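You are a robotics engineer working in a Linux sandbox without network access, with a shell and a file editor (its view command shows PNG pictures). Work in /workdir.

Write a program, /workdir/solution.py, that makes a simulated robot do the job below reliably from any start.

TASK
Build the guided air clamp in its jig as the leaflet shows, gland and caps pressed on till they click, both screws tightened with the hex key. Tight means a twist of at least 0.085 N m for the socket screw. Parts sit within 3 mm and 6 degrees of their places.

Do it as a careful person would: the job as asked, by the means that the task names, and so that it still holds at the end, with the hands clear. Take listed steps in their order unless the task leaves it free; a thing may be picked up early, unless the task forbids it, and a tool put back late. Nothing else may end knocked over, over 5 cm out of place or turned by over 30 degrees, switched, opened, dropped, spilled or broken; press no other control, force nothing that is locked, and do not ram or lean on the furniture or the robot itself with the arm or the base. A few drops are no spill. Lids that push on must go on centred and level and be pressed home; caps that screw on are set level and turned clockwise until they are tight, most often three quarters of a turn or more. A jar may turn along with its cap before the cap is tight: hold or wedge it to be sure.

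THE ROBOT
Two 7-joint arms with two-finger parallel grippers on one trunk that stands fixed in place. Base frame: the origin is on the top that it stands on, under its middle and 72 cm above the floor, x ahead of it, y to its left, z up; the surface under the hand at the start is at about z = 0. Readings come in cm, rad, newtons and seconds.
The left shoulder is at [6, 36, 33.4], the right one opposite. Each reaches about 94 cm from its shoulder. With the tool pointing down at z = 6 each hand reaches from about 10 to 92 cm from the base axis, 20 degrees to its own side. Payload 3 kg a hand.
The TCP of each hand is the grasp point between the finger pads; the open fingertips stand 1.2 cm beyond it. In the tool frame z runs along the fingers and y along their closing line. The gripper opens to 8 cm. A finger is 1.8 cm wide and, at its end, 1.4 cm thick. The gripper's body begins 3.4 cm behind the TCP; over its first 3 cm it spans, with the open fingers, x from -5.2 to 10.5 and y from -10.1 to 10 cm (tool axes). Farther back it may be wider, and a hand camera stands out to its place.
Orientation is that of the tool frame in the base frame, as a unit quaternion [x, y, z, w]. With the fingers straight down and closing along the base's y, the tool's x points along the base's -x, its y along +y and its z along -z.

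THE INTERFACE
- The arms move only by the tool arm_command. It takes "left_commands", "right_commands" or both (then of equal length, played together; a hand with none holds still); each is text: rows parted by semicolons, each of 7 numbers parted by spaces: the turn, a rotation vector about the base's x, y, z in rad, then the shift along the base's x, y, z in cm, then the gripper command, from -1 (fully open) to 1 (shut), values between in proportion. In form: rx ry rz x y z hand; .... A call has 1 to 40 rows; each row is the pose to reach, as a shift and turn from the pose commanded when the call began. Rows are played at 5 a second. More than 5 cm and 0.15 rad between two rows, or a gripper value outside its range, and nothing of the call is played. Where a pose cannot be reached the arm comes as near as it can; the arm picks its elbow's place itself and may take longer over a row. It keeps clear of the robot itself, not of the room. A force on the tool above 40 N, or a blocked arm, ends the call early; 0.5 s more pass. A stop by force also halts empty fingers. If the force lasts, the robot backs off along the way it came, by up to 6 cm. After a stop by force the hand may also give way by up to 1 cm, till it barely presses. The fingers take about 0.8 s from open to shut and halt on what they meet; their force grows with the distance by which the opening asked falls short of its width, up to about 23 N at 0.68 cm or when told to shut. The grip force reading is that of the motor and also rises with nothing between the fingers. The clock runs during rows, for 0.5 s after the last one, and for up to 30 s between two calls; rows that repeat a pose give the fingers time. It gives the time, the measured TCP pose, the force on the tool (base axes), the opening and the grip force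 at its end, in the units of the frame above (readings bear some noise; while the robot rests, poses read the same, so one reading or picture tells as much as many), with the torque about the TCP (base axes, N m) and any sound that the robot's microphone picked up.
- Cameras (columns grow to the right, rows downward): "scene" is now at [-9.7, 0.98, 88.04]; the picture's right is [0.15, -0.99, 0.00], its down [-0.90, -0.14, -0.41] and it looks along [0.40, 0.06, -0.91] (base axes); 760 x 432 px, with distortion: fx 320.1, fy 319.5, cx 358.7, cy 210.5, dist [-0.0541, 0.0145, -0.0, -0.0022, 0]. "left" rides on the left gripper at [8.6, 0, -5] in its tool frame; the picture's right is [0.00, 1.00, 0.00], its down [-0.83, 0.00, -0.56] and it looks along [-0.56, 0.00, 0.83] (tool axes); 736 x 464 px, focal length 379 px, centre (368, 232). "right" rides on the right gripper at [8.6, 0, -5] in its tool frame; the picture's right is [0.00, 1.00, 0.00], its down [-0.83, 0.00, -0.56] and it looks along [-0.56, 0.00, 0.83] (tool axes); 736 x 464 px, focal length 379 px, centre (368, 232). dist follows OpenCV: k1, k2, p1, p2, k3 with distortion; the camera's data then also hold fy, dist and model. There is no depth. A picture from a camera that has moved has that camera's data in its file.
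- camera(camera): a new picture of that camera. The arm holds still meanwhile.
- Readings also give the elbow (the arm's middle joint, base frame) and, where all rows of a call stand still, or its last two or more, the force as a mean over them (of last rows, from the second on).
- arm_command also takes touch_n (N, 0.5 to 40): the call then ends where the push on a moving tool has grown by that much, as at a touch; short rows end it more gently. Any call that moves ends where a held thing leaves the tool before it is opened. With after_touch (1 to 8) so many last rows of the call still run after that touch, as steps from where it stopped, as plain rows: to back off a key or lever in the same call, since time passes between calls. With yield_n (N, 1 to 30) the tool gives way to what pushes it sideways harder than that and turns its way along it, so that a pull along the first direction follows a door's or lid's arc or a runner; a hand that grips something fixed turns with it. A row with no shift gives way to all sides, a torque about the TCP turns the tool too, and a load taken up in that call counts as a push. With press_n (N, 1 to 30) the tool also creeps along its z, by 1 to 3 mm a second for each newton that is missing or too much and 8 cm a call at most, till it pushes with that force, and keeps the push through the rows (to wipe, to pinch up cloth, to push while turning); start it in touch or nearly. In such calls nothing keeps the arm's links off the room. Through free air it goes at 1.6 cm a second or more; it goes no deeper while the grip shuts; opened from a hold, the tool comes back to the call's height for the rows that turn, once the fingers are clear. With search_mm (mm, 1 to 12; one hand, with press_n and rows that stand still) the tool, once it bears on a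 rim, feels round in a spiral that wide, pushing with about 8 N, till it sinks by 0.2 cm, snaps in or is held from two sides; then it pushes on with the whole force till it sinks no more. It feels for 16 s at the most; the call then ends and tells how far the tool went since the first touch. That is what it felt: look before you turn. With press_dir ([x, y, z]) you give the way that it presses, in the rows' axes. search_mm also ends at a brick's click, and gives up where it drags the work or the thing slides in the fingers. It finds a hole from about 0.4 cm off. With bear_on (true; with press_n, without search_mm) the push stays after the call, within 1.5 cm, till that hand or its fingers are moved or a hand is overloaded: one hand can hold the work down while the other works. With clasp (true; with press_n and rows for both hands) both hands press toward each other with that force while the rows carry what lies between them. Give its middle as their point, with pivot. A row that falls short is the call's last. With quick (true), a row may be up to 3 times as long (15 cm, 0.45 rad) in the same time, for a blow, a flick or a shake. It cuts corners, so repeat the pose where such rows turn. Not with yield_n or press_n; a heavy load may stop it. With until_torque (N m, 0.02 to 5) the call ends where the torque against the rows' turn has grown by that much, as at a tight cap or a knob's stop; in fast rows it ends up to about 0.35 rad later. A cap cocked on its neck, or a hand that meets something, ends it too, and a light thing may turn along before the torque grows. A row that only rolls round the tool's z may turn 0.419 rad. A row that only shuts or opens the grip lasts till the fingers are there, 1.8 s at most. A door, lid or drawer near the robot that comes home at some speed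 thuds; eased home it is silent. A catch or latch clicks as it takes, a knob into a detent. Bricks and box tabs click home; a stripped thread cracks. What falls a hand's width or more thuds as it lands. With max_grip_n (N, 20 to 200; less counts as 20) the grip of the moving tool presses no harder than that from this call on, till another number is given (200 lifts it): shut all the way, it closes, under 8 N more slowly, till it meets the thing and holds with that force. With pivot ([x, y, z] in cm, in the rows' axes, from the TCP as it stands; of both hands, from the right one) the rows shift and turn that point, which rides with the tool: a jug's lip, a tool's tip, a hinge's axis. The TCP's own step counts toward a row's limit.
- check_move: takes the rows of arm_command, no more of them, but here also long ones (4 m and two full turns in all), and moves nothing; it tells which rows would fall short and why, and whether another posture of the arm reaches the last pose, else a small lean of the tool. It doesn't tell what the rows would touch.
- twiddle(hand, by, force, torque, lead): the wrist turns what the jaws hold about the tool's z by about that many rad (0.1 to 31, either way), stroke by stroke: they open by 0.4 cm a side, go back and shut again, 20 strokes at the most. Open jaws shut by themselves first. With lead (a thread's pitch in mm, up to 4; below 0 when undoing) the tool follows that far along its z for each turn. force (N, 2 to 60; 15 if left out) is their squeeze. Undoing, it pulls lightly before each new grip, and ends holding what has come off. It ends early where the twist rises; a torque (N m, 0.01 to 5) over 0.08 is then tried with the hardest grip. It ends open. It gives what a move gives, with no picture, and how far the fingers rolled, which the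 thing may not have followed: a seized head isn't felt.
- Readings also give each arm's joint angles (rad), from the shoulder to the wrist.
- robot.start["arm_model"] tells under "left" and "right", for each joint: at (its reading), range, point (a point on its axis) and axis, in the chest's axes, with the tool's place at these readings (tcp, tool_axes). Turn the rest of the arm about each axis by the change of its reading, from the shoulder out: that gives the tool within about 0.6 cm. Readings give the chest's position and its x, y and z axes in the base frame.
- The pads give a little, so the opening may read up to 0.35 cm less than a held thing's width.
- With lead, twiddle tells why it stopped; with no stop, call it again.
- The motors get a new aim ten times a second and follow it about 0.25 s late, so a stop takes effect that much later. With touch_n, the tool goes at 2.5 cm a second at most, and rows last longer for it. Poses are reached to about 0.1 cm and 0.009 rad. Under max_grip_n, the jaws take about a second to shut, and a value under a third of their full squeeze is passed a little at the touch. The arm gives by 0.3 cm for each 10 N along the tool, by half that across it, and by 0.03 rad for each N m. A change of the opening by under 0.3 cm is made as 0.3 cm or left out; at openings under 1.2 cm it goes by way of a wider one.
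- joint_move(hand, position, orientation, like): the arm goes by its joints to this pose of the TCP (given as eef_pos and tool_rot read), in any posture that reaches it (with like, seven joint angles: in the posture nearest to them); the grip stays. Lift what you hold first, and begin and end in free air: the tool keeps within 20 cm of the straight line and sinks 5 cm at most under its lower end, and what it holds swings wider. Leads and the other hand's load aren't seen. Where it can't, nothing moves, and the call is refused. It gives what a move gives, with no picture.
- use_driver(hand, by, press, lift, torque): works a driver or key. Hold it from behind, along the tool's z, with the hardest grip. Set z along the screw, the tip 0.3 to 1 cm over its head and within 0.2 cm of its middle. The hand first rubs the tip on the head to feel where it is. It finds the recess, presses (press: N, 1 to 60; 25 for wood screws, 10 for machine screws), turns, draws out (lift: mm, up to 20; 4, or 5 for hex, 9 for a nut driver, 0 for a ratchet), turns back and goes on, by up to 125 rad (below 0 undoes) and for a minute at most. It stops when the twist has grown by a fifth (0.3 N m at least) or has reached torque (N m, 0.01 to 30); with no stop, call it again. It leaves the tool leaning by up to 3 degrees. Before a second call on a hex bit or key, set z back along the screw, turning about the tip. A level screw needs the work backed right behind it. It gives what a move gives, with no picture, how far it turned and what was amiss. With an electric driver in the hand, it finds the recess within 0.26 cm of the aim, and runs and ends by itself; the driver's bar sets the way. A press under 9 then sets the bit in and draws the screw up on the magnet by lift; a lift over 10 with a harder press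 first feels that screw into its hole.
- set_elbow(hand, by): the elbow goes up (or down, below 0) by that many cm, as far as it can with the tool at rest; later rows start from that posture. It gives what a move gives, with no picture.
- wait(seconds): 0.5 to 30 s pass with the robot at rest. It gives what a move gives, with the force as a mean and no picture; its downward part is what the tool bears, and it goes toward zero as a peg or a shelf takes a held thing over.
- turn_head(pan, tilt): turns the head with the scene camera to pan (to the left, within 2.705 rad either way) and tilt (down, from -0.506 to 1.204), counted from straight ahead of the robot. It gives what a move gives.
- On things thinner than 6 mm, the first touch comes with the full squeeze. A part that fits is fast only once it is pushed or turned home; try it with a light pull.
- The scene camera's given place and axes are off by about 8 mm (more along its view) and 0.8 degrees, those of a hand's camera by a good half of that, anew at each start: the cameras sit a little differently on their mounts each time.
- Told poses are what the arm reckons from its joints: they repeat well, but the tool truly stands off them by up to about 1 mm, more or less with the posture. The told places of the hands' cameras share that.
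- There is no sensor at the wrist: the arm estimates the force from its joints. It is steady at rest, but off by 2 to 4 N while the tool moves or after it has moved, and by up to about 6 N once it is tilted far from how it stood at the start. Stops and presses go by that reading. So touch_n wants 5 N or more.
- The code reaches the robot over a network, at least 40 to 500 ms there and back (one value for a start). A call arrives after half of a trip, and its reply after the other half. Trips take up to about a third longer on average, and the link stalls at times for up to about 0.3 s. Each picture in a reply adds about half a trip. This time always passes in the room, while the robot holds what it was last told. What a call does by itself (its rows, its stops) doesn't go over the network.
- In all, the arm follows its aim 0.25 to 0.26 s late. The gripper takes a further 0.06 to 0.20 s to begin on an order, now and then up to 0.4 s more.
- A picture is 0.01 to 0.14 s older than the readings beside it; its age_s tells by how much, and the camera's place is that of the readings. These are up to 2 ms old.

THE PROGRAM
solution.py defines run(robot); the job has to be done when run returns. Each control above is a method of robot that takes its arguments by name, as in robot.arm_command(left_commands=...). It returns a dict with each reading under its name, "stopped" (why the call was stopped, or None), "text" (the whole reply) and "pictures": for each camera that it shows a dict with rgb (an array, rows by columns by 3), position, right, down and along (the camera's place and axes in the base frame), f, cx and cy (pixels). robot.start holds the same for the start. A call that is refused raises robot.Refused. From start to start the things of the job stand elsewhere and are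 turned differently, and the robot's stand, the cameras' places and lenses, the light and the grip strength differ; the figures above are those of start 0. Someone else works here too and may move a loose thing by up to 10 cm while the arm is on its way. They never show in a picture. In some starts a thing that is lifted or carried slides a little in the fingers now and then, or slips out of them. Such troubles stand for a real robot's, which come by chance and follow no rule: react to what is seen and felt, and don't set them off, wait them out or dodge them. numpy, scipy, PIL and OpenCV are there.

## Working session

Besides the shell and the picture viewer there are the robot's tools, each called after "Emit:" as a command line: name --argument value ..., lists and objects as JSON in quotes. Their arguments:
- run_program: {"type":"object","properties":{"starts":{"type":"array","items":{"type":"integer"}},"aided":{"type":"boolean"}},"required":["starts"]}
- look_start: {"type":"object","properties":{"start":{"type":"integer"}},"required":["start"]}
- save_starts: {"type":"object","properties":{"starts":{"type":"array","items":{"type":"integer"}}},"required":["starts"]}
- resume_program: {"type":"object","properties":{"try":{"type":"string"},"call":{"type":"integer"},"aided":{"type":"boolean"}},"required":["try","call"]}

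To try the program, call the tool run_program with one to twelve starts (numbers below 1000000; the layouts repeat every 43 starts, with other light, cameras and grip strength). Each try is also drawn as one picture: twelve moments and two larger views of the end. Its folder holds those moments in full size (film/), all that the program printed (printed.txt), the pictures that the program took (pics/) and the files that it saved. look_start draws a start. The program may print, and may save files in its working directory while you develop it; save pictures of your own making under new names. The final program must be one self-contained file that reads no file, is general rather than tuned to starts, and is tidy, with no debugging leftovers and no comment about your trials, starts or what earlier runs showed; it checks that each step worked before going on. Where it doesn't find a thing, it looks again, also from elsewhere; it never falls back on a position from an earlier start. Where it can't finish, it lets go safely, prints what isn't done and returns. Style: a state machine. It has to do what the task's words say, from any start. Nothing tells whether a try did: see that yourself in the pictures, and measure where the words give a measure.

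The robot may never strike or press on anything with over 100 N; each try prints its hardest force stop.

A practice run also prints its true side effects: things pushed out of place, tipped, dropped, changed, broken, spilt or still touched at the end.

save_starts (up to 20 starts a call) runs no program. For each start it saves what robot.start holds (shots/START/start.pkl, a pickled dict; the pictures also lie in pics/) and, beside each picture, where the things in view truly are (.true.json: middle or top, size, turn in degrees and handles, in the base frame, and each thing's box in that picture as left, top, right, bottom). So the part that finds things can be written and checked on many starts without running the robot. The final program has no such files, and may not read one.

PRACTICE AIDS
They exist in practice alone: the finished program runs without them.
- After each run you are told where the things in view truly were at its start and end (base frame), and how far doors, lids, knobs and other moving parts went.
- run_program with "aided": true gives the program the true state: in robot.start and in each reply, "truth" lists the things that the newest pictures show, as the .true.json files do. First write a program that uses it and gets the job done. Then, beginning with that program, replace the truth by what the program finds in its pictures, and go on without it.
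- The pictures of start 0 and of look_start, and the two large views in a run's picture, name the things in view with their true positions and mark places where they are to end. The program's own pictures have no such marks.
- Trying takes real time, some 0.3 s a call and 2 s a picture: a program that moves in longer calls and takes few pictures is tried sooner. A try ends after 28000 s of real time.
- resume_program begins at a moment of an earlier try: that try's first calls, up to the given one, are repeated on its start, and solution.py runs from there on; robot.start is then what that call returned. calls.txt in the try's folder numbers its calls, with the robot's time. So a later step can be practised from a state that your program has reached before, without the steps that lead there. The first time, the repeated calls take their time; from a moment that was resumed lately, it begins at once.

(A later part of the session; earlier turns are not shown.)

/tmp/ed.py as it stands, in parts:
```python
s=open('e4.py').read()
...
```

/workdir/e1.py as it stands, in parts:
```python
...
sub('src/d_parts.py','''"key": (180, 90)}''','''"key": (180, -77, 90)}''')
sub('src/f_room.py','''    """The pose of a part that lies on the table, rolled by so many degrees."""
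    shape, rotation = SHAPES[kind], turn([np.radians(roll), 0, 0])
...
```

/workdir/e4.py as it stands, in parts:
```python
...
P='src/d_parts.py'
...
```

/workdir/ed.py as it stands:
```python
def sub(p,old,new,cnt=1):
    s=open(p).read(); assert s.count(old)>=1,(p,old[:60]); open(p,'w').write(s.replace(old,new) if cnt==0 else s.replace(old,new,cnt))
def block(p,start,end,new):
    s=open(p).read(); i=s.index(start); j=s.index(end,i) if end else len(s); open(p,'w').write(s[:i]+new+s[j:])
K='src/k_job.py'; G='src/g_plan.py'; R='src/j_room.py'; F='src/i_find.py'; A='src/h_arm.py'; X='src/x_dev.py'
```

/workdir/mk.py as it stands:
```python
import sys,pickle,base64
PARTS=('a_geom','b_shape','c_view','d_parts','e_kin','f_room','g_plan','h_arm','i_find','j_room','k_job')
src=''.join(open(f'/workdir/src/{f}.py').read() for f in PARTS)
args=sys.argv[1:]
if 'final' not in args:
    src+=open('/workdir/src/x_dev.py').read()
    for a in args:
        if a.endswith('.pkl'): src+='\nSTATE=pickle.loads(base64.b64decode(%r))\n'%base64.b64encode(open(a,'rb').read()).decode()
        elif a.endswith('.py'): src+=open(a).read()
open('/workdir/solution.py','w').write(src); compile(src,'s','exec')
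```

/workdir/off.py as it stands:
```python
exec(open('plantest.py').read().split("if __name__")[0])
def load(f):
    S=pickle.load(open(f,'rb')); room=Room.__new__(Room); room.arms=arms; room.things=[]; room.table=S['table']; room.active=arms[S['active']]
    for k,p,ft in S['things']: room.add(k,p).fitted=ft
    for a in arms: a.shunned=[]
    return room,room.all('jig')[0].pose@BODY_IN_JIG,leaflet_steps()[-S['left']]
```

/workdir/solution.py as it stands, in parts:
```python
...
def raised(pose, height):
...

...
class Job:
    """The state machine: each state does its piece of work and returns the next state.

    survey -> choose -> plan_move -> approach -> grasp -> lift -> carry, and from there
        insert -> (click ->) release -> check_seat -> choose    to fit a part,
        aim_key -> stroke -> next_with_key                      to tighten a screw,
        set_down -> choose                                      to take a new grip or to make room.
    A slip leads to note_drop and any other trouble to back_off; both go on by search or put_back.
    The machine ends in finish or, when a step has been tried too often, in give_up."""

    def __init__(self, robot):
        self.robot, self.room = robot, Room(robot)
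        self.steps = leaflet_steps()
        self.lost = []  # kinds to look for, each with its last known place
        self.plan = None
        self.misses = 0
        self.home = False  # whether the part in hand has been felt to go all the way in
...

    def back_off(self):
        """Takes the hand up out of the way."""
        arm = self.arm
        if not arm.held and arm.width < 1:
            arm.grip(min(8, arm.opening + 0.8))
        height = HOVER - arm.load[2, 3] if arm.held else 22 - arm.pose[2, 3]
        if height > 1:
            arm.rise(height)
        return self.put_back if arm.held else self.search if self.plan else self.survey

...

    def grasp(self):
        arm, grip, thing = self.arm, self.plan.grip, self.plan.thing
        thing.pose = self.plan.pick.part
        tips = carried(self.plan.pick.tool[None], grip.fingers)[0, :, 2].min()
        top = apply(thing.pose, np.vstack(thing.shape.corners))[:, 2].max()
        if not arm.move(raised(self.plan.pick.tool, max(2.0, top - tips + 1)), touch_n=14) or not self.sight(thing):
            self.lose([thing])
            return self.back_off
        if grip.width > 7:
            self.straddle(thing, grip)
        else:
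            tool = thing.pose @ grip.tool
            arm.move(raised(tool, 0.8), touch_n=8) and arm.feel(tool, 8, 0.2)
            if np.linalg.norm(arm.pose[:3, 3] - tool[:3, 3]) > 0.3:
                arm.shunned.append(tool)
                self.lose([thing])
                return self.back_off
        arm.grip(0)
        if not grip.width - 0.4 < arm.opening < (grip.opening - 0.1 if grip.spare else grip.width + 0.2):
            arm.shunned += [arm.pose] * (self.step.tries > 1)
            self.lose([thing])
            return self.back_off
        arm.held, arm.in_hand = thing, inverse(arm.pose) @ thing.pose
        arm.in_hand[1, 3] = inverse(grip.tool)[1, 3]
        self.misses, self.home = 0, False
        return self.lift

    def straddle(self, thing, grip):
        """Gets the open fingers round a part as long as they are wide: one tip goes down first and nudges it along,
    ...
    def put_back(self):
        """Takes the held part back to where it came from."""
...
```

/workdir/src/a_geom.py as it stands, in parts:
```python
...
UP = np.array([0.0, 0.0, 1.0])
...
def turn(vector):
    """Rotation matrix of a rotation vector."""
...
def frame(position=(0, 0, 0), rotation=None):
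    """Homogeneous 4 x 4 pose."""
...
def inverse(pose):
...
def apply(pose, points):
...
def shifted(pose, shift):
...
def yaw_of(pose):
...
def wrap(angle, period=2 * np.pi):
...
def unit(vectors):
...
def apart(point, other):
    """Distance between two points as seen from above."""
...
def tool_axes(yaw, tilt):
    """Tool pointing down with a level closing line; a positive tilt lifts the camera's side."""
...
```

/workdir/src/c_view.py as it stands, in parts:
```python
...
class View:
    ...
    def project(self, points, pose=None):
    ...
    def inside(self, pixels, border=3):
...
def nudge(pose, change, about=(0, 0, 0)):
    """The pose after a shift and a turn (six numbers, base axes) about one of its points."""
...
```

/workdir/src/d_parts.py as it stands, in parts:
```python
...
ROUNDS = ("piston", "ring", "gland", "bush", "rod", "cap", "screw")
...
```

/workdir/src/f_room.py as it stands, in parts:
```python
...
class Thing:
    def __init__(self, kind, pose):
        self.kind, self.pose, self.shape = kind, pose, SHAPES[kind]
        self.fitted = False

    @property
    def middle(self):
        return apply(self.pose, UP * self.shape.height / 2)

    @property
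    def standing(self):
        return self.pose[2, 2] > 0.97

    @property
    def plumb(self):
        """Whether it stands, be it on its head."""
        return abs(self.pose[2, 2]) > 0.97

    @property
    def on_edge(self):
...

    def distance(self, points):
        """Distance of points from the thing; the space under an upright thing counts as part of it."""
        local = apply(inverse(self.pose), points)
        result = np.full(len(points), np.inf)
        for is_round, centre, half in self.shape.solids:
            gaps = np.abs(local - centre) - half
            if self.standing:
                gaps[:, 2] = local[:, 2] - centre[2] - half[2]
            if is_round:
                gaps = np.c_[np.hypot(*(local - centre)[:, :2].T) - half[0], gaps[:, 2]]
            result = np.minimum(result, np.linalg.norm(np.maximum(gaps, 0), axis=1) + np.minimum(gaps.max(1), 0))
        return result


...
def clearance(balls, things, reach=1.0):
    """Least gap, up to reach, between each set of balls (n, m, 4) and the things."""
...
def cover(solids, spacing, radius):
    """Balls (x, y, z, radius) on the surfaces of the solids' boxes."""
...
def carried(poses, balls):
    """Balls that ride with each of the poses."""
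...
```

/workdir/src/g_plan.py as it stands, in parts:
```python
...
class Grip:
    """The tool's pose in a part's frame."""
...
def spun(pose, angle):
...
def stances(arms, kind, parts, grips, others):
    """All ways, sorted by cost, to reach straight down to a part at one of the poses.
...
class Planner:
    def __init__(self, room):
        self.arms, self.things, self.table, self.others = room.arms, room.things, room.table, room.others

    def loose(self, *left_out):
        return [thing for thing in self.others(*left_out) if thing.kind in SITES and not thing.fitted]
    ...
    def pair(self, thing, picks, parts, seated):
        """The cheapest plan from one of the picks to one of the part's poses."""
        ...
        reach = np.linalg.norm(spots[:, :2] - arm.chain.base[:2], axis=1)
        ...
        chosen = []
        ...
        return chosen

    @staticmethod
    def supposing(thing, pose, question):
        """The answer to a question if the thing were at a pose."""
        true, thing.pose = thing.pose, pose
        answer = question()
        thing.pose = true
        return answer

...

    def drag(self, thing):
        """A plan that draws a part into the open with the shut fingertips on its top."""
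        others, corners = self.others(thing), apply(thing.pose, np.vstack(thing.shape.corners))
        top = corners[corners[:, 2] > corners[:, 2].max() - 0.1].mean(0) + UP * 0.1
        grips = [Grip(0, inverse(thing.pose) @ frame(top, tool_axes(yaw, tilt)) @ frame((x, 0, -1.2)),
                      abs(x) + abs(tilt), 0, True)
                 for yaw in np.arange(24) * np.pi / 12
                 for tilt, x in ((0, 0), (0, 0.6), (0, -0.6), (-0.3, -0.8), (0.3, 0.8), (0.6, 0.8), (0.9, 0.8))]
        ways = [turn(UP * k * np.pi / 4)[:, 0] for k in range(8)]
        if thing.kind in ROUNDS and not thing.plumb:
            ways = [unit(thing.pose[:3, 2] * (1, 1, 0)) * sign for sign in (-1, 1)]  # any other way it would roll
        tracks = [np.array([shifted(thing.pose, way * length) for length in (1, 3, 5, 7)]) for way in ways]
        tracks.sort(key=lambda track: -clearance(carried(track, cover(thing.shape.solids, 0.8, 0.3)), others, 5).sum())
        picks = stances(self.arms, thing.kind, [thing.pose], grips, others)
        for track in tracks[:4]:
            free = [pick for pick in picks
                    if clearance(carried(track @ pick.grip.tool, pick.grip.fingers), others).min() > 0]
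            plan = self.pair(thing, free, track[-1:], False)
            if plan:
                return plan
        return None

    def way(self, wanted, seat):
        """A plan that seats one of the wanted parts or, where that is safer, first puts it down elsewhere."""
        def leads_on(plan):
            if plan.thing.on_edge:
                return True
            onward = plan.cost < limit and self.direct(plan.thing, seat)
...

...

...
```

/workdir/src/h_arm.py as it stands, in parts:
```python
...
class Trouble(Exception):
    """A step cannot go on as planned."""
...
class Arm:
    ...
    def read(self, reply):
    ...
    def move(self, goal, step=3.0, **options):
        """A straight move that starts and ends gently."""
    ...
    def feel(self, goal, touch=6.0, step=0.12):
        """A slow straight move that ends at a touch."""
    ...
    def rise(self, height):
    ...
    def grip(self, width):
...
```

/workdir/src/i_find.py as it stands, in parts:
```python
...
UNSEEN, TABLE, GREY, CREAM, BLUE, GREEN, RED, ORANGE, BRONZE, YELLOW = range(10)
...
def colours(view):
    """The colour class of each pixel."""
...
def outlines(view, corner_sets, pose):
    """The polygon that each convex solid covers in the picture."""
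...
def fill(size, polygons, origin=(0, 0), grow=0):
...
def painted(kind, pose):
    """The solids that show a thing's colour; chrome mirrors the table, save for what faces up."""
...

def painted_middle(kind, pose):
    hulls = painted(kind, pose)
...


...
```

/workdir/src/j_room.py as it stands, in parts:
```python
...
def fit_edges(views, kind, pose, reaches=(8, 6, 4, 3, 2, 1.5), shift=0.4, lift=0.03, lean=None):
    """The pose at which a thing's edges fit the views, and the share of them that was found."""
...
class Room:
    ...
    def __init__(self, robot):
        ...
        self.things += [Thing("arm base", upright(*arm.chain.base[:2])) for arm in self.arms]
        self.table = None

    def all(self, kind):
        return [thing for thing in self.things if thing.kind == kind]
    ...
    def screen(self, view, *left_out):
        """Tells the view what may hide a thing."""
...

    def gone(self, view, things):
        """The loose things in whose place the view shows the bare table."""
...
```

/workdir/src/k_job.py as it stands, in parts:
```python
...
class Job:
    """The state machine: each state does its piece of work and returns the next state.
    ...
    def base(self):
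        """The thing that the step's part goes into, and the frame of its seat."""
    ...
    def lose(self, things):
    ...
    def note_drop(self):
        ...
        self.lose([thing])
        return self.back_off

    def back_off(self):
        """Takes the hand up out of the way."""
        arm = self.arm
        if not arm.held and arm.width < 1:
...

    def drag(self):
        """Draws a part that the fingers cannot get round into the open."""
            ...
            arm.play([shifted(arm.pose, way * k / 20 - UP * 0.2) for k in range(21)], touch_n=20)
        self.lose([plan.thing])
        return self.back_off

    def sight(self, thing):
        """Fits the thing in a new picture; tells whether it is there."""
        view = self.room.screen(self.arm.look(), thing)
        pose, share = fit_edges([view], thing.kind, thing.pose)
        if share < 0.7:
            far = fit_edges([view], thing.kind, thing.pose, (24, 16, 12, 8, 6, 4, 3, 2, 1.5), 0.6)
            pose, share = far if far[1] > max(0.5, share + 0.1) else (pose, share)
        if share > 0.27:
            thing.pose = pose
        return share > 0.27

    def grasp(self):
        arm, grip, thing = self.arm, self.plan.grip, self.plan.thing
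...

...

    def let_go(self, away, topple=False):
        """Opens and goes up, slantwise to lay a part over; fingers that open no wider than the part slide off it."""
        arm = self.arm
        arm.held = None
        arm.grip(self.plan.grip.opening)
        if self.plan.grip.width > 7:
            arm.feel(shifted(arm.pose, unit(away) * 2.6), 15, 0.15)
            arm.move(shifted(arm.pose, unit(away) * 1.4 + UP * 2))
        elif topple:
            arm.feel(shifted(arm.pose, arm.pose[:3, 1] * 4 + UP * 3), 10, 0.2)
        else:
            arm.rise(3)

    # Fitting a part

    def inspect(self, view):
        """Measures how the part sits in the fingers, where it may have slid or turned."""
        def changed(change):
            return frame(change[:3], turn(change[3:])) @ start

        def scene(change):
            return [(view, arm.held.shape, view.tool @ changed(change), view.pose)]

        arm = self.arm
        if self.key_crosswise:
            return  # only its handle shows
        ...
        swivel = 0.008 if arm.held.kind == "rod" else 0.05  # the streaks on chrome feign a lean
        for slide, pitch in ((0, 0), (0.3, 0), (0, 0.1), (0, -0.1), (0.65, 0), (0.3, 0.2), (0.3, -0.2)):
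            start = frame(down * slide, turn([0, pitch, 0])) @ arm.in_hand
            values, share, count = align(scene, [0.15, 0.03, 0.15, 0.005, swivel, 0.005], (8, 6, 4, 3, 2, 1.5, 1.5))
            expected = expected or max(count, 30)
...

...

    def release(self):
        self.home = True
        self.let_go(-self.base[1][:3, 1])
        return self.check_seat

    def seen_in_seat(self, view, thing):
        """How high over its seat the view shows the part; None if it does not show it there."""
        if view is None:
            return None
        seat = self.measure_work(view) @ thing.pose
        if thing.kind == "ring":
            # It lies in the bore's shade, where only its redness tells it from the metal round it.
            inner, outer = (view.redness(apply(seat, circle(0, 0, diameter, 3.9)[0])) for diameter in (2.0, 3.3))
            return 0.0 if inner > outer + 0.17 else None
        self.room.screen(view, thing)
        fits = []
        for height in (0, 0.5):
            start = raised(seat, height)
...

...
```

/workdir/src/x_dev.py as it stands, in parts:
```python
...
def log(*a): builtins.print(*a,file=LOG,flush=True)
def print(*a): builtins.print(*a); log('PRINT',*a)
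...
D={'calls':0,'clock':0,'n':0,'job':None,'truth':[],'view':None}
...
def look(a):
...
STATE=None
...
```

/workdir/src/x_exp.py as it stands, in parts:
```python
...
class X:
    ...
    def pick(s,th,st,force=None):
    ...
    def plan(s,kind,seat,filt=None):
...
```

```bash
cd /workdir && cp -r src src_bak3 && cat > e3.py <<'EOF'
exec(open('ed.py').read())
# colour share helper
sub(F,'''def painted_middle(kind, pose):''','''def colour_share(view, colour, kind, pose):
    """How much of a thing's place in the view has a colour."""
    labels = colours(view)[fill(view.size, outlines(view, painted(kind, pose), pose))]
    return np.count_nonzero(labels == colour) / max(labels.size, 1)


def painted_middle(kind, pose):''')
block(R,'    def gone(self',None,'''    @staticmethod
    def gone(view, things):
        """The loose things in whose place the view shows the bare table."""
        return [thing for thing in things if not (thing.kind == "rod" and thing.standing)
                and view.inside(view.project(thing.middle), 20)
                and colour_share(view, TABLE, thing.kind, thing.pose) > 0.7]
''')
# seal
sub(K,'''            return 0.0 if inner > outer + 0.17 else None
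''','''            return 0.0 if inner > outer + 0.17 else None
        if thing.kind == "seal" and colour_share(view, GREEN, "seal", seat) < 0.2:
            return None  # the bare ledge has the seal's outline
''')
sub(K,'''        for slide, pitch in ((0, 0), (0.3, 0)''','''        skew = 0.03 if arm.held.kind == "seal" else 0.005
        for slide, pitch in ((0, 0), (0.3, 0)''')
sub(K,'[0.15, 0.03, 0.15, 0.005, swivel, 0.005]','[0.15, 0.03, 0.15, skew, swivel, skew]')
block(K,'    def let_go(self','    # Fitting a part','''    def let_go(self, away, topple=False):
        """Opens and goes up, slantwise to lay a part over."""
        arm = self.arm
        arm.held = None
        arm.grip(self.plan.grip.opening)
        if self.plan.grip.width > 7:
            self.slide_off(unit(away))
        elif topple:
            arm.feel(shifted(arm.pose, arm.pose[:3, 1] * 4 + UP * 3), 10, 0.2)
        else:
            arm.rise(3)

    def slide_off(self, away):
        """Draws fingers that open no wider than the part off its ends; a turn frees a part that is wedged askew."""
        arm, start = self.arm, self.arm.pose
        skew = wrap(yaw_of(arm.load) - np.arctan2(start[1, 1], start[0, 1]), np.pi)
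        for twist in np.array([0, 0.11, -0.11]) * np.copysign(1, skew):
            turned = nudge(start, np.r_[0, 0, 0, UP * twist], arm.in_hand[:3, 3])
            if twist:
                arm.move(turned, touch_n=25)
            if arm.feel(shifted(turned, away * 2.6), 15, 0.15):
                break
        arm.move(shifted(arm.pose, away * 1.4 + UP * 2))

''')
block(K,'    def release(self','    def seen_in_seat','''    def release(self):
        arm, thing = self.arm, self.arm.held
        self.let_go(-self.base[1][:3, 1])
        if self.plan.grip.width > 7:
            arm.grip(7)
            if arm.opening > 7.5:
                arm.grip(0)
                arm.held = thing
                self.misses += 1
                if self.misses > 4:
                    raise Trouble("the %s sticks between the fingers" % thing.kind)
                return self.insert
        self.home = True
        return self.check_seat

''')
# cap end for end
block(K,'    def sight(self','    def grasp(self','''    def sight(self, thing):
        """Fits the thing in a new picture; tells whether it is there. Only so near do a cap's two ends differ."""
        view = self.room.screen(self.arm.look(), thing)
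        pose, share = fit_edges([view], thing.kind, thing.pose)
        for start in [thing.pose, thing.end_for_end][:1 + (thing.kind == "cap")] * bool(share < 0.7):
            far = fit_edges([view], thing.kind, start, (24, 16, 12, 8, 6, 4, 3, 2, 1.5), 0.6)
            pose, share = far if far[1] > max(0.5, share + 0.1) else (pose, share)
        if share > 0.27:
            thing.pose = pose
        return share > 0.27

''')
sub(K,'''            return self.back_off
        if grip.width > 7:
''','''            return self.back_off
        if thing.pose[:3, 2] @ self.plan.pick.part[:3, 2] < 0:
            return self.back_off
        if grip.width > 7:
''')
sub('src/f_room.py','''    def distance(self, points):''','''    @property
    def end_for_end(self):
        """Its pose with top and bottom swapped."""
        axis = self.pose[:3, 0] if self.plumb else UP
        return nudge(self.pose, np.r_[0, 0, 0, axis * np.pi], UP * self.shape.height / 2)

    def distance(self, points):''')
# drag
block(G,'    def drag(self','    def way(self','''    def drag(self, thing):
        """A plan that draws a part into the open with the shut fingertips on its top, if possible to where it can
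        be picked up."""
        others, corners = self.others(thing), apply(thing.pose, np.vstack(thing.shape.corners))
        top = corners[corners[:, 2] > corners[:, 2].max() - 0.25]
        spots = [np.r_[top.mean(0)[:2], top[:, 2].max() + 0.1]]
        ways = [turn(UP * k * np.pi / 4)[:, 0] for k in range(8)]
        if thing.kind in ROUNDS and not thing.plumb:
            ways = [unit(thing.pose[:3, 2] * (1, 1, 0)) * sign for sign in (-1, 1)]  # any other way it would roll
            spots += [spots[0] + way * 0.4 * np.ptp(top @ way) for way in ways]
        grips = [Grip(0, inverse(thing.pose) @ frame(spot, tool_axes(yaw, tilt)) @ frame((x, 0, -1.2)),
                      abs(x) + abs(tilt) + 0.3 * apart(spot, spots[0]), 0, True)
                 for spot in spots for yaw in np.arange(24) * np.pi / 12
                 for tilt, x in ((0, 0), (0, 0.6), (0, -0.6), (-0.3, -0.8), (0.3, 0.8), (0.6, 0.8), (0.9, 0.8))]
        tracks = [np.array([shifted(thing.pose, way * length) for length in np.linspace(1, reach, 7)])
                  for way in ways for reach in (4, 7, 11, 15)]
        tracks.sort(key=lambda track: -clearance(carried(track, cover(thing.shape.solids, 0.8, 0.3)), others, 5).sum())
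        picks, plans = stances(self.arms, thing.kind, [thing.pose], grips, others), []
        for track in tracks[:16]:
            free = [pick for pick in picks
                    if clearance(carried(track @ pick.grip.tool, pick.grip.fingers), others).min() > 0]
            plans.append(self.pair(thing, free, track[-1:], False))
            if plans[-1] and self.supposing(thing, track[-1], lambda: self.picks(thing, True)):
                return plans[-1]
        return next(filter(None, plans), None)

''')
EOF
python e3.py && python mk.py && cat > t13.py <<'EOF'
import sys
exec(open('off.py').read())
for f,kind in (('067_start151/s0294','rod'),('067_start151/s0316','rod'),('064_start93/s0294','key'),('064_start93/s0311','key')):
    room,B,step=load('runs/%s.pkl'%f); k=[t for t in room.all(kind) if not t.fitted][0]; P=Planner(room); t0=time.time()
    for n in range(3):
        p=P.drag(k)
        print(f,k.middle.round(1),p and (p.arm.side,round(p.cost,1),p.pick.tool[:3,3].round(1),Thing(kind,p.place.part).middle.round(1)),round(time.time()-t0),flush=True)
        if not p: break
        k.pose=p.place.part
        if P.picks(k,True): print('  pickable'); break
EOF
python t13.py; grep -l "^drag" runs/0[56]*/log.txt
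```

```text
067_start151/s0294 [36.7 10.6  0.5] ('right', np.float64(1.3), array([36.5, 12.6,  2.4]), array([37.5, 14.5,  0.5])) 9
067_start151/s0294 [37.5 14.5  0.5] ('right', np.float64(1.3), array([37.3, 16.6,  2.4]), array([36.7, 10.6,  0.5])) 22
067_start151/s0294 [36.7 10.6  0.5] ('right', np.float64(1.3), array([36.5, 12.6,  2.4]), array([37.5, 14.5,  0.5])) 33
067_start151/s0316 [35.4  4.   0.5] ('left', np.float64(3.2), array([35.8,  6.1,  2.6]), array([36.7, 10.9,  0.5])) 5
067_start151/s0316 [36.7 10.9  0.5] ('right', np.float64(1.4), array([35.9,  9.8,  2.4]), array([38.1, 17.7,  0.5])) 11
  pickable
064_start93/s0294 [50.4 -9.1  1. ] ('left', np.float64(0.0), array([ 51.2, -15.1,   3.1]), array([ 47.5, -11.9,   1. ])) 53
  pickable
064_start93/s0311 [50.5 -8.6  1. ] ('left', np.float64(0.0), array([ 51.3, -14.6,   3.1]), array([ 47.7, -11.4,   1. ])) 46
  pickable
runs/052_start9/log.txt
runs/053_start9/log.txt
runs/054_start9/log.txt
runs/055_start9/log.txt
runs/056_start26/log.txt
runs/061_start27/log.txt
runs/064_start93/log.txt
runs/065_start27/log.txt
runs/066_start31/log.txt
runs/067_start151/log.txt
```

```bash
cd /workdir && cat > e4.py <<'EOF'
exec(open('ed.py').read())
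sub(G,'''room.table, room.others
''','''room.table, room.others
        self.dead_ends = room.dead_ends
''')
sub(G,'''                  for way in ways for reach in (4, 7, 11, 15)]
''','''                  for way in ways for reach in (4, 7, 11, 15)
                  if all(apart(thing.middle + way * reach, point) > 2.5 for point in self.dead_ends)]
''')
sub(R,'''        self.table = None
''','''        self.table = None
        self.dead_ends = []  # places that parts had to be dragged from
''')
sub(K,'''        self.lose([plan.thing])
        return self.back_off

    def sight''','''        self.room.dead_ends.append(plan.thing.middle)
        self.lose([plan.thing])
        return self.back_off

    def sight''')
sub('off.py',"room.things=[];","room.things=[]; room.dead_ends=[];")
EOF
python e4.py && cat x_one.py && python mk.py runs/067_start150/s0401.pkl x_one.py
```

```text
_choose=Job.choose
def _c(job):
    if len(job.steps)<STATE['left']: raise SystemExit
    return _choose(job)
Job.choose=_c
```

Emit:
resume_program --try "067_start150" --call 401 --aided true

```text
start 150: the program ran to its end; ended at 900 s after 28 calls; force stops 0; side effects: none; picture: runs/068_start150/film.png
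truly, at the start (base frame, cm): cylinder body middle [16.4, 10.9, 3.0], turned -18.0 degrees; piston middle [36.7, 29.5, 5.2], turned -51.0 degrees; bumper ring middle [31.4, 23.4, 0.5], turned 86.0 degrees; guide bush middle [35.0, 40.1, 1.3], turned -165.0 degrees; guide rod middle [44.0, 35.5, 5.6], turned -90.0 degrees; guide bush middle [40.0, -3.1, 1.3], turned -97.0 degrees; guide rod middle [44.0, 29.5, 5.6], turned -90.0 degrees; push plate middle [23.2, -13.0, 0.6], turned -23.0 degrees; seal plate middle [33.5, -1.2, 0.4], turned 77.0 degrees; port block middle [27.9, -32.5, 1.5], turned 91.0 degrees; rod gland middle [34.3, 46.1, 0.9], turned 36.0 degrees; lock cap middle [47.9, 5.2, 0.8], turned 172.0 degrees; lock cap middle [8.7, -18.2, 0.8], turned 129.0 degrees; lock cap middle [28.0, -1.5, 0.8], turned -136.0 degrees; socket screw middle [41.0, 20.8, 1.9], turned 37.0 degrees; socket screw middle [52.9, -0.6, 1.9], turned -46.0 degrees
truly, at the end (base frame, cm): cylinder body middle [33.6, 10.0, 3.8], turned -90.0 degrees; guide rod middle [35.0, 13.0, 6.8], turned -164.0 degrees; guide rod middle [35.0, 7.0, 6.8], turned -91.0 degrees; push plate middle [35.0, 10.0, 10.4], turned -90.0 degrees; seal plate middle [31.6, 10.0, 3.4], turned 91.0 degrees; port block middle [27.9, -32.5, 1.5], turned 91.0 degrees; rod gland middle [34.9, 10.0, 6.9], turned 53.0 degrees; lock cap middle [35.0, 7.1, 11.8], turned -175.0 degrees; lock cap middle [35.0, 12.9, 11.8], turned 40.0 degrees; lock cap middle [34.9, 10.0, 11.8], turned -135.0 degrees; socket screw middle [41.0, 20.8, 1.9], turned 37.0 degrees; socket screw middle [52.9, -0.6, 1.9], turned -46.0 degrees; tee handle hex key middle [44.0, -17.0, 7.5], turned -90.0 degrees; leaflet middle [66.9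, 10.3, 13.3], turned -87.0 degrees
```

```bash
cd /workdir && d=$(ls -d runs/068* | tail -1) && cut -c1-170 $d/log.txt | tail -50
```

```text
choose call 0 t=0 seal
   PLAN seal right seat c3.4 tilt 20 from [30.02 -6.07  0.33] grip [-0.   -0.25  1.52] w 7.97
      SWING left to [55.4 38.2 35. ] at [55.42, 38.33, 35.01] like [ 0.03 -0.02  0.04  2.02 -0.29  1.41 -0.48] got [ 0.52 -0.02 -0.45  2.02 -0.3   1.41 -0.47] None
grasp call 8 t=862 
      sight v2 [0.03 0.07 0.01] [0.  0.  0.2] 1.00/196
insert call 17 t=881 
      inspect v3 [-0.02  0.    0.04] [-0.3 -1.   0.1] 0.99/182
      measure_work v3 [0.04 0.04 0.07] [-0.   0.1  0.3] 0.83/314
      [16 touch_=6] z=4.57 err [-0.04  0.01  0.38] f [-0.3, 0.3, 0.3] w 7.91 stopped in row 14 (right hand): the force on the tool change  
      height 0.03
check_seat call 26 t=898 
      measure_work v4 [0.02 0.02 0.01] [ 0.  -0.1  0.3] 0.71/180
      seen_in_seat v4 [-0.08  0.01  0.12] [] 0.91/158
      seen_in_seat v4 [-0.06  0.03 -0.29] [] 0.83/158
      SEAT seal 0.12 v4
END 900.4
```

```bash
cd /workdir && cat > x_wedge.py <<'EOF'
exec_one=Job.choose
def _c(job):
    if len(job.steps)<STATE['left']: raise SystemExit
    return exec_one(job)
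Job.choose=_c
_so=Job.slide_off
N=[0]
def so(job,away):
    # wedge the seal: turn the open hand against the pins
    arm=job.arm; N[0]+=1
    if N[0]==1:
        load=arm.load; arm.move(nudge(arm.pose,np.r_[0,0,0,UP*0.15],arm.in_hand[:3,3]),touch_n=25); arm.in_hand=inverse(arm.pose)@spun(load,0.05)
        log('WEDGED',arm.opening,D['reply'][arm.side+'_force'],D['reply'][arm.side+'_ft_torque'])
    _so(job,away)
Job.slide_off=so
EOF
python mk.py runs/067_start150/s0401.pkl x_wedge.py
```

```text
(no output)
```

Emit:
resume_program --try "067_start150" --call 401 --aided true

```text
start 150: the program ran to its end; ended at 906 s after 31 calls; force stops 0; side effects: none; picture: runs/069_start150/film.png
truly, at the start (base frame, cm): cylinder body middle [16.4, 10.9, 3.0], turned -18.0 degrees; piston middle [36.7, 29.5, 5.2], turned -51.0 degrees; bumper ring middle [31.4, 23.4, 0.5], turned 86.0 degrees; guide bush middle [35.0, 40.1, 1.3], turned -165.0 degrees; guide rod middle [44.0, 35.5, 5.6], turned -90.0 degrees; guide bush middle [40.0, -3.1, 1.3], turned -97.0 degrees; guide rod middle [44.0, 29.5, 5.6], turned -90.0 degrees; push plate middle [23.2, -13.0, 0.6], turned -23.0 degrees; seal plate middle [33.5, -1.2, 0.4], turned 77.0 degrees; port block middle [27.9, -32.5, 1.5], turned 91.0 degrees; rod gland middle [34.3, 46.1, 0.9], turned 36.0 degrees; lock cap middle [47.9, 5.2, 0.8], turned 172.0 degrees; lock cap middle [8.7, -18.2, 0.8], turned 129.0 degrees; lock cap middle [28.0, -1.5, 0.8], turned -136.0 degrees; socket screw middle [41.0, 20.8, 1.9], turned 37.0 degrees; socket screw middle [52.9, -0.6, 1.9], turned -46.0 degrees
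truly, at the end (base frame, cm): cylinder body middle [33.7, 10.0, 3.8], turned -90.0 degrees; push plate middle [35.0, 10.0, 10.4], turned -90.0 degrees; seal plate middle [31.6, 10.0, 3.4], turned 90.0 degrees; port block middle [27.9, -32.5, 1.5], turned 91.0 degrees; lock cap middle [35.0, 7.0, 11.8], turned -175.0 degrees; lock cap middle [35.0, 13.0, 11.8], turned 40.0 degrees; lock cap middle [35.0, 10.0, 11.8], turned -136.0 degrees; socket screw middle [41.0, 20.8, 1.9], turned 37.0 degrees; tee handle hex key middle [44.0, -17.0, 7.5], turned -90.0 degrees; leaflet middle [66.9, 10.3, 13.3], turned -87.0 degrees
```

```bash
cd /workdir && d=$(ls -d runs/069* | tail -1) && cut -c1-170 $d/log.txt | tail -50
```

```text
choose call 0 t=0 seal
   PLAN seal right seat c3.4 tilt 20 from [30.02 -6.07  0.33] grip [-0.   -0.25  1.52] w 7.97
      SWING left to [55.4 38.2 35. ] at [55.42, 38.33, 35.01] like [ 0.03 -0.02  0.04  2.02 -0.29  1.41 -0.48] got [ 0.52 -0.02 -0.45  2.02 -0.3   1.41 -0.47] None
grasp call 8 t=861 
      sight v2 [0.03 0.06 0.01] [0.  0.  0.2] 1.00/196
insert call 17 t=881 
      inspect v3 [0.   0.01 0.03] [-0.2 -0.8 -0.1] 1.00/184
      measure_work v3 [0.03 0.04 0.07] [0.  0.  0.2] 0.77/309
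      [16 touch_=6] z=4.58 err [0.  0.  0.4] f [0.0, -0.4, 0.9] w 7.91 stopped in row 16 (right hand): the force on the tool change  
      height 0.05
WEDGED 8.01 [-2.9, 0.7, -1.0] [0.19, 0.05, -1.11]
      [18 touch_=15] z=4.59 err [2.58 0.01 0.  ] f [0.6, -0.2, -1.0] w 8.01 stopped in row 6 (right hand): the force on the tool changed  
check_seat call 29 t=903 
      measure_work v4 [ 0.02  0.02 -0.02] [ 0.  -0.  -0.2] 0.75/172
      seen_in_seat v4 [-0.09 -0.07  0.12] [] 0.85/158
      seen_in_seat v4 [-0.08 -0.08 -0.34] [] 0.83/158
      SEAT seal 0.12 v4
END 906.0
```

```bash
cd /workdir && python summ.py 067 | grep -v "REFUSED\|SEAT screw\|search err\|height " | grep -v "cap does not" | cut -c1-150 | awk '/start159|start151/{skip=1} /start15[023-8]|start1[46]/{skip=0} !skip' | head -120; for d in runs/067_start*; do echo $d $(grep -B14 "^next_with_key" $d/log.txt | grep "depth\|lifted" | awk '{print $NF}' | paste -s); done
```

```text
== 067_start147
   c51 body: PRINT The body slipped out of the fingers.
       SEEK body [30.92 26.35 3. ] -> (array([29.31, 25.3 , 2.95]), 'tilt', 0, 'TRUE [29.2, 25.4, 3.0] tilt 0 yaw 89.0') v26
   c443 key: depths 5.54
       depths 5.44
       depths 5.35
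       depths 5.30
       depths 5.23
       depths 5.15
       depths 5.08
       depths 4.99
       depths 4.93
       depths 5.27 T-0.05 T-0.13 T-0.06 T0.31
       depths 4.92
       depths 5.40
       depths 5.58
       depths 5.25
       depths 5.19
       depths 5.11
       depths 5.03
       depths 5.30
       depths 5.23 T0.34 T0.5
       depths 4.83
   DONE: 
   c604 : END 1437.1
== 067_start148
   c331 seal: PLAN seal left aside [ 20. -12. 0.] c0.3 tilt 10 from [ 29.8 -25.85 0.28] grip [0. 0. 1.44
   c449 key: depths 5.49
       depths 5.43
       depths 5.35
       depths 5.26
       depths 5.20
       depths 5.13
       depths 5.07
       depths 4.99 T0.42 T0.4 T0.5
       depths 4.94
       depths 5.45
       depths 5.38
       depths 5.31
       depths 5.24
       depths 5.16
       depths 5.08
       depths 4.99
       depths 4.94 T0.18 T0.69
       depths 4.90
   DONE: 
   c603 : END 1309.2
== 067_start150
    SEEK key [33.98 10.03 1.19] -> (array([ 43.97, -16.98, 7.46]), 'tilt', 0, '') v23: 
   c153 bush: PRINT The bush slipped out of the fingers.
       SEEK bush [39.97 -3.14 1.25] -> (array([39.72, -2.9 , 1.26]), 'tilt', 0, 'TRUE [39.7, -2.9, 1.3] tilt 0 yaw -98.0') v45
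   c173 bush: PRINT The bush slipped out of the fingers.
       SEEK bush [39.67 -2.88 1.25] -> (array([39.68, -2.9 , 1.25]), 'tilt', 0, 'TRUE [39.7, -2.9, 1.3] tilt 0 yaw -97.0') v51
   c382 seal: PLAN seal left aside [30. -6. 0.] c0.2 tilt 35 from [33.46 -1.15 0.35] grip [0. 0. 1.6] w 
   c401 seal: inspect v90 [ 0.15 -0.04 -0.11] [ 0.1 -0.1 0. ] 0.30/184
       SEAT seal None v91
   c432 block: sight v94 [-0.25 0.58 0. ] [-0. 0. -3.9] 0.19/219 alt
       SEEK block [ 27.94 -32.5 1.41] -> (array([ 27.88, -32.49, 1.46]), 'tilt', 0, 'TRUE [27.9, -32.5, 1.5] tilt 0 yaw 91.0') v98
   c447 block: sight v100 [-0.2 0.45 0. ] [ 0. 0. -3.8] 0.17/224 alt
       SEEK block [ 27.88 -32.49 1.46] -> (array([ 27.9 , -32.47, 1.49]), 'tilt', 0, 'TRUE [27.9, -32.5, 1.5] tilt 0 yaw 91.0') v104
   c462 block: sight v106 [-0.3 0.64 0. ] [ 0. -0. -3.5] 0.21/218 alt
       SEEK block [ 27.9 -32.47 1.49] -> (array([ 27.9 , -32.47, 1.46]), 'tilt', 0, 'TRUE [27.9, -32.5, 1.5] tilt 0 yaw 91.0') v110
   c477 block: sight v112 [-0.31 0.64 0. ] [ 0. 0. -3.2] 0.22/218 alt
       SEEK block [ 27.9 -32.47 1.46] -> (array([ 27.9 , -32.48, 1.47]), 'tilt', 0, 'TRUE [27.9, -32.5, 1.5] tilt 0 yaw 91.0') v116
   c492 block: sight v118 [-0.05 -0.01 -0. ] [-0. 0. -0.2] 0.18/239 alt
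       SEEK block [ 27.9 -32.48 1.47] -> (array([ 27.91, -32.47, 1.48]), 'tilt', 0, 'TRUE [27.9, -32.5, 1.5] tilt 0 yaw 91.0') v122
   c569 key: depths 5.19
       depths 5.12
       depths 5.06
       depths 5.00
       depths 4.93
       depths 4.84
       depths 4.80
       depths 4.73
       depths 4.64
       depths 4.60
       depths 4.51
       depths 4.43
       depths 4.38 T0.21 T0.4
       depths 4.40
       depths 5.30
       depths 5.23
       depths 5.18 T-0.03 T0.13 T0.28
       depths 5.09
   DONE: 
   c720 : END 1454.3
== 067_start152
   c386 screw: sight v78 [-0. 0.01 0. ] [-0. -0. 0.] 0.54/82
   c411 screw: sight v82 [-0.05 -0.05 -0. ] [ 0. 0. -0.] 0.51/82 alt
   c431 key: depths 5.33
       depths 5.25
       depths 5.19
       depths 5.48
       depths 5.02
       depths 4.96
       depths 4.89
       depths 4.83
       depths 4.93 T-0.1 T0.21 T0.22 T0.25
       depths 4.78
       depths 5.43
       depths 5.34
       depths 5.66
       depths 5.18
       depths 5.12
       depths 5.03
       depths 4.97
       depths 4.90 T0.06 T0.06 T0.02 T0.2 T0.52
       depths 4.90
   DONE: 
   c638 : END 1312.6
== 067_start153
   c51 body: PRINT The body slipped out of the fingers.
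       SEEK body [18.44 15.16 3. ] -> (array([18.42, 15.1 , 2.96]), 'tilt', 0, 'TRUE [18.4, 15.2, 3.0] tilt 0 yaw -173.0') v26
   c117 ring: inspect v37 [-0. -0. 0.01] [-0. 0.3 -0. ] 0.33/55
   c161 bush: PRINT The bush slipped out of the fingers.
       SEEK bush [18.82 -8.12 1.25] -> (array([14.09, -8.7 , 1.24]), 'tilt', 180, 'TRUE [14.0, -8.7, 1.3] tilt 180 yaw 122.0') v48
   c185 bush: PRINT The bush slipped out of the fingers.
       SEEK bush [ 50.08 -18.48 1.25] -> (array([ 51.68, -26.74, 1.06]), 'tilt', 89, 'TRUE [51.7, -26.7, 1.0] tilt 89 yaw 160.0') v66
   c243 bush: PLAN bush left aside [22. -3.25 1.06] c6.1 tilt -35 from [14.09 -8.7 1.24] grip [1.05 0. 0
   c292 bush: PLAN cap right aside [ 56. -36. 0.] c2.6 tilt 20 from [ 51.5 -26.77 0.76] grip [ 0. -0. 1.
runs/067_start147 -0.11 5.27 -0.16 4.92 -0.07 5.23 -0.14 4.83
runs/067_start148 0.07 4.99 0.01 4.94 0.06 4.94 0.07 4.90
runs/067_start150 -0.09 4.38 -0.08 4.40 -0.18 5.18 -0.06 5.09
runs/067_start151
runs/067_start152 0.04 4.93 -0.14 4.78 4.90 -0.12 4.90
runs/067_start153 0.05 4.85 0.09 4.88 0.07 4.96 0.10 4.90
runs/067_start154 0.06 4.94 0.10 4.94 0.10 4.94
runs/067_start156 -0.02 5.00 0.07 4.88 0.01 4.89
runs/067_start157 -0.00 5.12 0.02 4.96 0.00 5.10
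runs/067_start158 0.04 5.01 0.12 5.20 0.03 4.91 0.06 5.04
runs/067_start159
runs/067_start160 -0.17 4.85 0.00 4.87 -0.07 4.90
```

```bash
cd /workdir && for s in 147 148 152 153 156; do echo == $s; awk '/^stroke/{s=""} /roll -0.03/{s=s" "$4} /roll -5/{s=s" ["$4"]"} /lifted/{s=s" | base "$5} /depth/{ if ($2<5.3) print s, "depth", $2}' runs/067_start$s/log.txt; done
```

```text
== 147
 [-0.21] | base -0.16 depth 5.23
 [-0.13] | base -0.09 depth 5.15
 [-0.03] | base -0.11 depth 5.08
 [-0.19] | base -0.11 depth 4.99
 [0.2] | base -0.11 depth 4.93
 [-0.11] | base -0.11 depth 5.27
 [-0.05] -0.05 -0.13 -0.06 0.31 | base -0.16 depth 4.92
 [-0.03] | base -0.05 depth 5.25
 [-0.15] | base -0.15 depth 5.19
 [-0.07] | base -0.18 depth 5.11
 [-0.05] | base -0.14 depth 5.03
 [-0.18] | base -0.07 depth 5.23
 [0.05] 0.34 0.5 | base -0.14 depth 4.83
== 148
 [0.15] | base 0.14 depth 5.26
 [-0.08] | base -0.06 depth 5.20
 [-0.01] | base 0.07 depth 5.13
 [0.09] | base 0.03 depth 5.07
 [0.07] | base 0.07 depth 4.99
 [0.14] 0.42 0.4 0.5 | base 0.01 depth 4.94
 [-0.04] | base -0.01 depth 5.24
 [0.0] | base 0.00 depth 5.16
 [-0.04] | base -0.01 depth 5.08
 [0.05] | base -0.09 depth 4.99
 [0.05] | base 0.06 depth 4.94
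 [0.17] 0.18 0.69 | base 0.07 depth 4.90
== 152
 [-0.02] | base -0.08 depth 5.25
 [0.06] | base 0.00 depth 5.19
 [0.01] | base -0.07 depth 5.02
 [0.02] | base -0.03 depth 4.96
 [0.12] | base -0.08 depth 4.89
 [0.1] | base -0.15 depth 4.83
 [-0.03] | base 0.04 depth 4.93
 [0.05] -0.1 0.21 0.22 0.25 | base -0.14 depth 4.78
 [0.06] | base -0.01 depth 5.18
 [-0.08] | base -0.00 depth 5.12
 [0.01] | base -0.10 depth 5.03
 [-0.09] | base -0.01 depth 4.97
 [0.09] | base -0.02 depth 4.90
 [0.14] 0.06 0.06 0.02 0.2 0.52 | base -0.12 depth 4.90
== 153
 [0.12] | base 0.01 depth 5.26
 [0.05] | base 0.12 depth 5.21
 [-0.01] | base 0.01 depth 5.15
 [0.11] | base 0.14 depth 5.07
 [0.01] | base 0.10 depth 4.98
 [0.05] | base -0.03 depth 4.93
 [0.25] | base 0.05 depth 4.85
 [0.17] 0.12 0.56 | base 0.09 depth 4.88
 [0.11] | base 0.09 depth 5.24
 [0.2] | base 0.04 depth 5.18
 [0.17] | base 0.06 depth 5.10
 [0.12] | base 0.03 depth 5.04
 [0.07] | base 0.07 depth 4.96
 [0.0] 0.19 0.17 0.4 | base 0.10 depth 4.90
== 156
 [-0.18] | base 0.04 depth 5.26
 [-0.06] | base -0.01 depth 5.17
 [-0.04] | base -0.03 depth 5.08
 [-0.17] | base -0.23 depth 5.02
 [-0.01] 0.08 0.05 0.07 0.23 0.3 0.35 | base -0.02 depth 5.00
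 [0.04] | base -0.01 depth 5.24
 [-0.12] | base -0.05 depth 5.15
 [0.04] | base -0.15 depth 5.10
 [-0.11] | base -0.18 depth 5.03
 [-0.01] | base -0.03 depth 4.95
 [-0.09] -0.07 -0.08 -0.09 -0.11 0.12 0.1 0.17 0.29 | base 0.07 depth 4.88
 [0.01] 0.09 0.45 | base 0.01 depth 4.89
```

```bash
cd /workdir && for s in 154 157 158 160; do echo == $s; awk '/^stroke/{s=""} /roll -0.03/{s=s" "$4} /roll -5/{s=s" ["$4"]"} /lifted/{s=s" | base "$5} /depth/{ n++; if (s ~ /\] -?[0-9]/) print n, s, "depth", $2; else printf "%s ", $2}' runs/067_start$s/log.txt; done; python - <<'EOF'
import pickle,glob
for d in sorted(glob.glob('runs/067_start*')):
    out=[]
    for f in sorted(glob.glob(d+'/v*.pkl'))[-6:]:
        out.append([round(t['centre'][2],2) for t in pickle.load(open(f,'rb'))['truth'] if t['name']=='socket screw'])
    print(d,out)
EOF
```

```text
== 154
5.49 5.41 5.32 5.64 5.18 5.12 5.06 4.98 4.91 10  [0.1] 0.11 0.07 0.07 0.07 0.29 0.59 | base 0.06 depth 4.94
5.52 5.68 5.39 5.30 5.32 5.16 5.47 5.03 4.94 20  [0.02] 0.12 0.19 0.14 0.5 | base 0.10 depth 4.94
== 157
5.52 5.43 5.36 5.28 5.22 5.14 5.08 4.99 4.93 10  [0.11] 0.08 0.14 0.21 0.29 0.35 0.24 0.32 0.43 | base -0.00 depth 5.12
5.51 5.44 5.62 5.57 5.60 5.17 5.10 5.01 4.96 20  [0.07] 0.03 0.51 | base 0.00 depth 5.10
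== 158
5.52 5.47 5.39 5.33 5.25 5.19 5.13 5.07 5.01 10  [0.15] 0.08 0.23 0.74 | base 0.12 depth 5.20
5.45 5.37 5.33 5.25 5.17 5.12 5.03 4.97 4.91 20  [0.1] 0.06 0.47 | base 0.06 depth 5.04
== 160
5.40 5.32 5.27 5.18 5.11 5.03 4.97 4.91 4.85 10  [-0.04] -0.05 0.04 0.38 | base 0.00 depth 4.87
5.50 5.79 5.38 5.29 5.22 5.17 5.12 5.03 4.95 20  [0.09] 0.06 0.0 0.07 0.31 0.3 0.1 0.42 | base -0.07 depth 4.90
runs/067_start147 [[4.8, 4.8], [4.8, 4.8], [4.8, 4.8], [4.8, 4.2], [4.2, 4.2], [4.2, 4.2]]
runs/067_start148 [[4.8, 4.8], [4.8, 4.8], [4.8, 4.8], [4.2, 4.8], [4.2, 4.2], [4.2, 4.2]]
runs/067_start150 [[4.8, 4.8], [4.8, 4.8], [4.8, 4.8], [4.9, 3.9], [4.6, 3.9], [4.6, 3.9]]
runs/067_start151 [[1.9, 1.9], [1.9, 1.9], [1.9, 1.9], [1.9, 1.9], [1.9, 1.9], [1.9, 1.9]]
runs/067_start152 [[4.8, 4.8], [4.8, 4.8], [4.2, 4.8], [4.2, 4.2], [4.2, 4.2], [4.2, 4.2]]
runs/067_start153 [[4.8, 4.8], [4.8, 4.8], [4.8, 4.8], [4.8, 4.2], [4.2, 4.2], [4.2, 4.2]]
runs/067_start154 [[4.8, 4.8], [4.8, 4.8], [4.8, 4.8], [4.2, 4.8], [4.2, 4.2], [4.2, 4.2]]
runs/067_start156 [[4.8, 4.8], [4.8, 4.8], [4.8, 4.8], [4.2, 4.8], [4.2, 4.2], [4.2, 4.2]]
runs/067_start157 [[4.8, 4.8], [4.8, 4.8], [4.2, 4.8], [4.2, 4.5], [4.2, 4.2], [4.2, 4.2]]
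runs/067_start158 [[4.8, 4.8], [4.8, 4.8], [4.8, 4.8], [4.2, 4.8], [4.2, 4.2], [4.2, 4.2]]
runs/067_start159 [[1.9], [1.9, 1.9], [1.9], [], [], []]
runs/067_start160 [[4.8, 4.8], [4.8, 4.8], [4.8, 4.8], [4.2, 4.8], [4.2, 4.2], [4.2, 4.2]]
```

```bash
cd /workdir && cat > e5.py <<'EOF'
exec(open('ed.py').read())
block(K,'    def grasp(self','        arm.held, arm.in_hand = thing','''    def grasp(self):
        arm, grip, thing = self.arm, self.plan.grip, self.plan.thing
        thing.pose = self.plan.pick.part
        tips = carried(self.plan.pick.tool[None], grip.fingers)[0, :, 2].min()
        top = apply(thing.pose, np.vstack(thing.shape.corners))[:, 2].max()
        if not arm.move(raised(self.plan.pick.tool, max(2.0, top - tips + 1)), touch_n=14) or not self.sight(thing):
            return self.note_miss
        if thing.pose[:3, 2] @ self.plan.pick.part[:3, 2] < 0:
            return self.back_off  # it lies end for end, which takes a new plan
        if grip.width > 7:
            self.straddle(thing, grip)
        else:
            tool = thing.pose @ grip.tool
            arm.move(raised(tool, 0.8), touch_n=8) and arm.feel(tool, 8, 0.2)
            if np.linalg.norm(arm.pose[:3, 3] - tool[:3, 3]) > 0.3:
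                arm.shunned.append(tool)
                return self.note_miss
        arm.grip(0)
        if not grip.width - 0.4 < arm.opening < (grip.opening - 0.1 if grip.spare else grip.width + 0.2):
            return self.note_miss
''')
sub(K,'''    def back_off(self):''','''    def note_miss(self):
        """A part that the fingers have missed is looked for anew and, from the second time on, taken another way."""
        if self.step.tries > 1:
            self.arm.shunned.append(self.plan.pick.tool)
        self.lose([self.plan.thing])
        return self.back_off

    def back_off(self):''')
sub(K,'''    A slip leads to note_drop and any other trouble to back_off; both go on by search or put_back.
''','''    A slip leads to note_drop, a failed grasp to note_miss and any other trouble straight to back_off, which goes on
    by search or put_back.
''')
EOF
python e5.py && python mk.py final && python unused.py; awk 'length>120' solution.py; wc -l solution.py; grep -n "open(\|pickle\|truth\|log(" solution.py; cp solution.py final_v1.py; cp -r src src_bak4; sed -n '/^def cover/,$p' /dev/null; python - <<'EOF'
import ast,builtins
src=open('/workdir/solution.py').read(); t=ast.parse(src)
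defined={n.name for n in ast.walk(t) if isinstance(n,(ast.FunctionDef,ast.ClassDef))}|{n.id for n in ast.walk(t) if isinstance(n,ast.Name) and isinstance(n.ctx,ast.Store)}|{a.arg for n in ast.walk(t) if isinstance(n,ast.arguments) for a in n.args+n.kwonlyargs+[x for x in (n.vararg,n.kwarg) if x]}|{'np','cv2','itertools','Rotation','trouble'}|set(dir(builtins))
print({n.id for n in ast.walk(t) if isinstance(n,ast.Name)}-defined)
attrs={n.attr for n in ast.walk(t) if isinstance(n,ast.Attribute) and isinstance(n.value,ast.Name) and n.value.id in('self','arm','room','thing','step','plan','grip')}
stored={n.attr for n in ast.walk(t) if isinstance(n,ast.Attribute) and isinstance(n.ctx,ast.Store)}
print(attrs-stored-defined)
EOF
```

```text
attrs set()
2197 solution.py
245:        return np.median(np.log((colour[:, 0] + 3) / (colour[:, 1] + 3)))
1024:    logs = np.log(view.smooth + 6)
set()
set()
```

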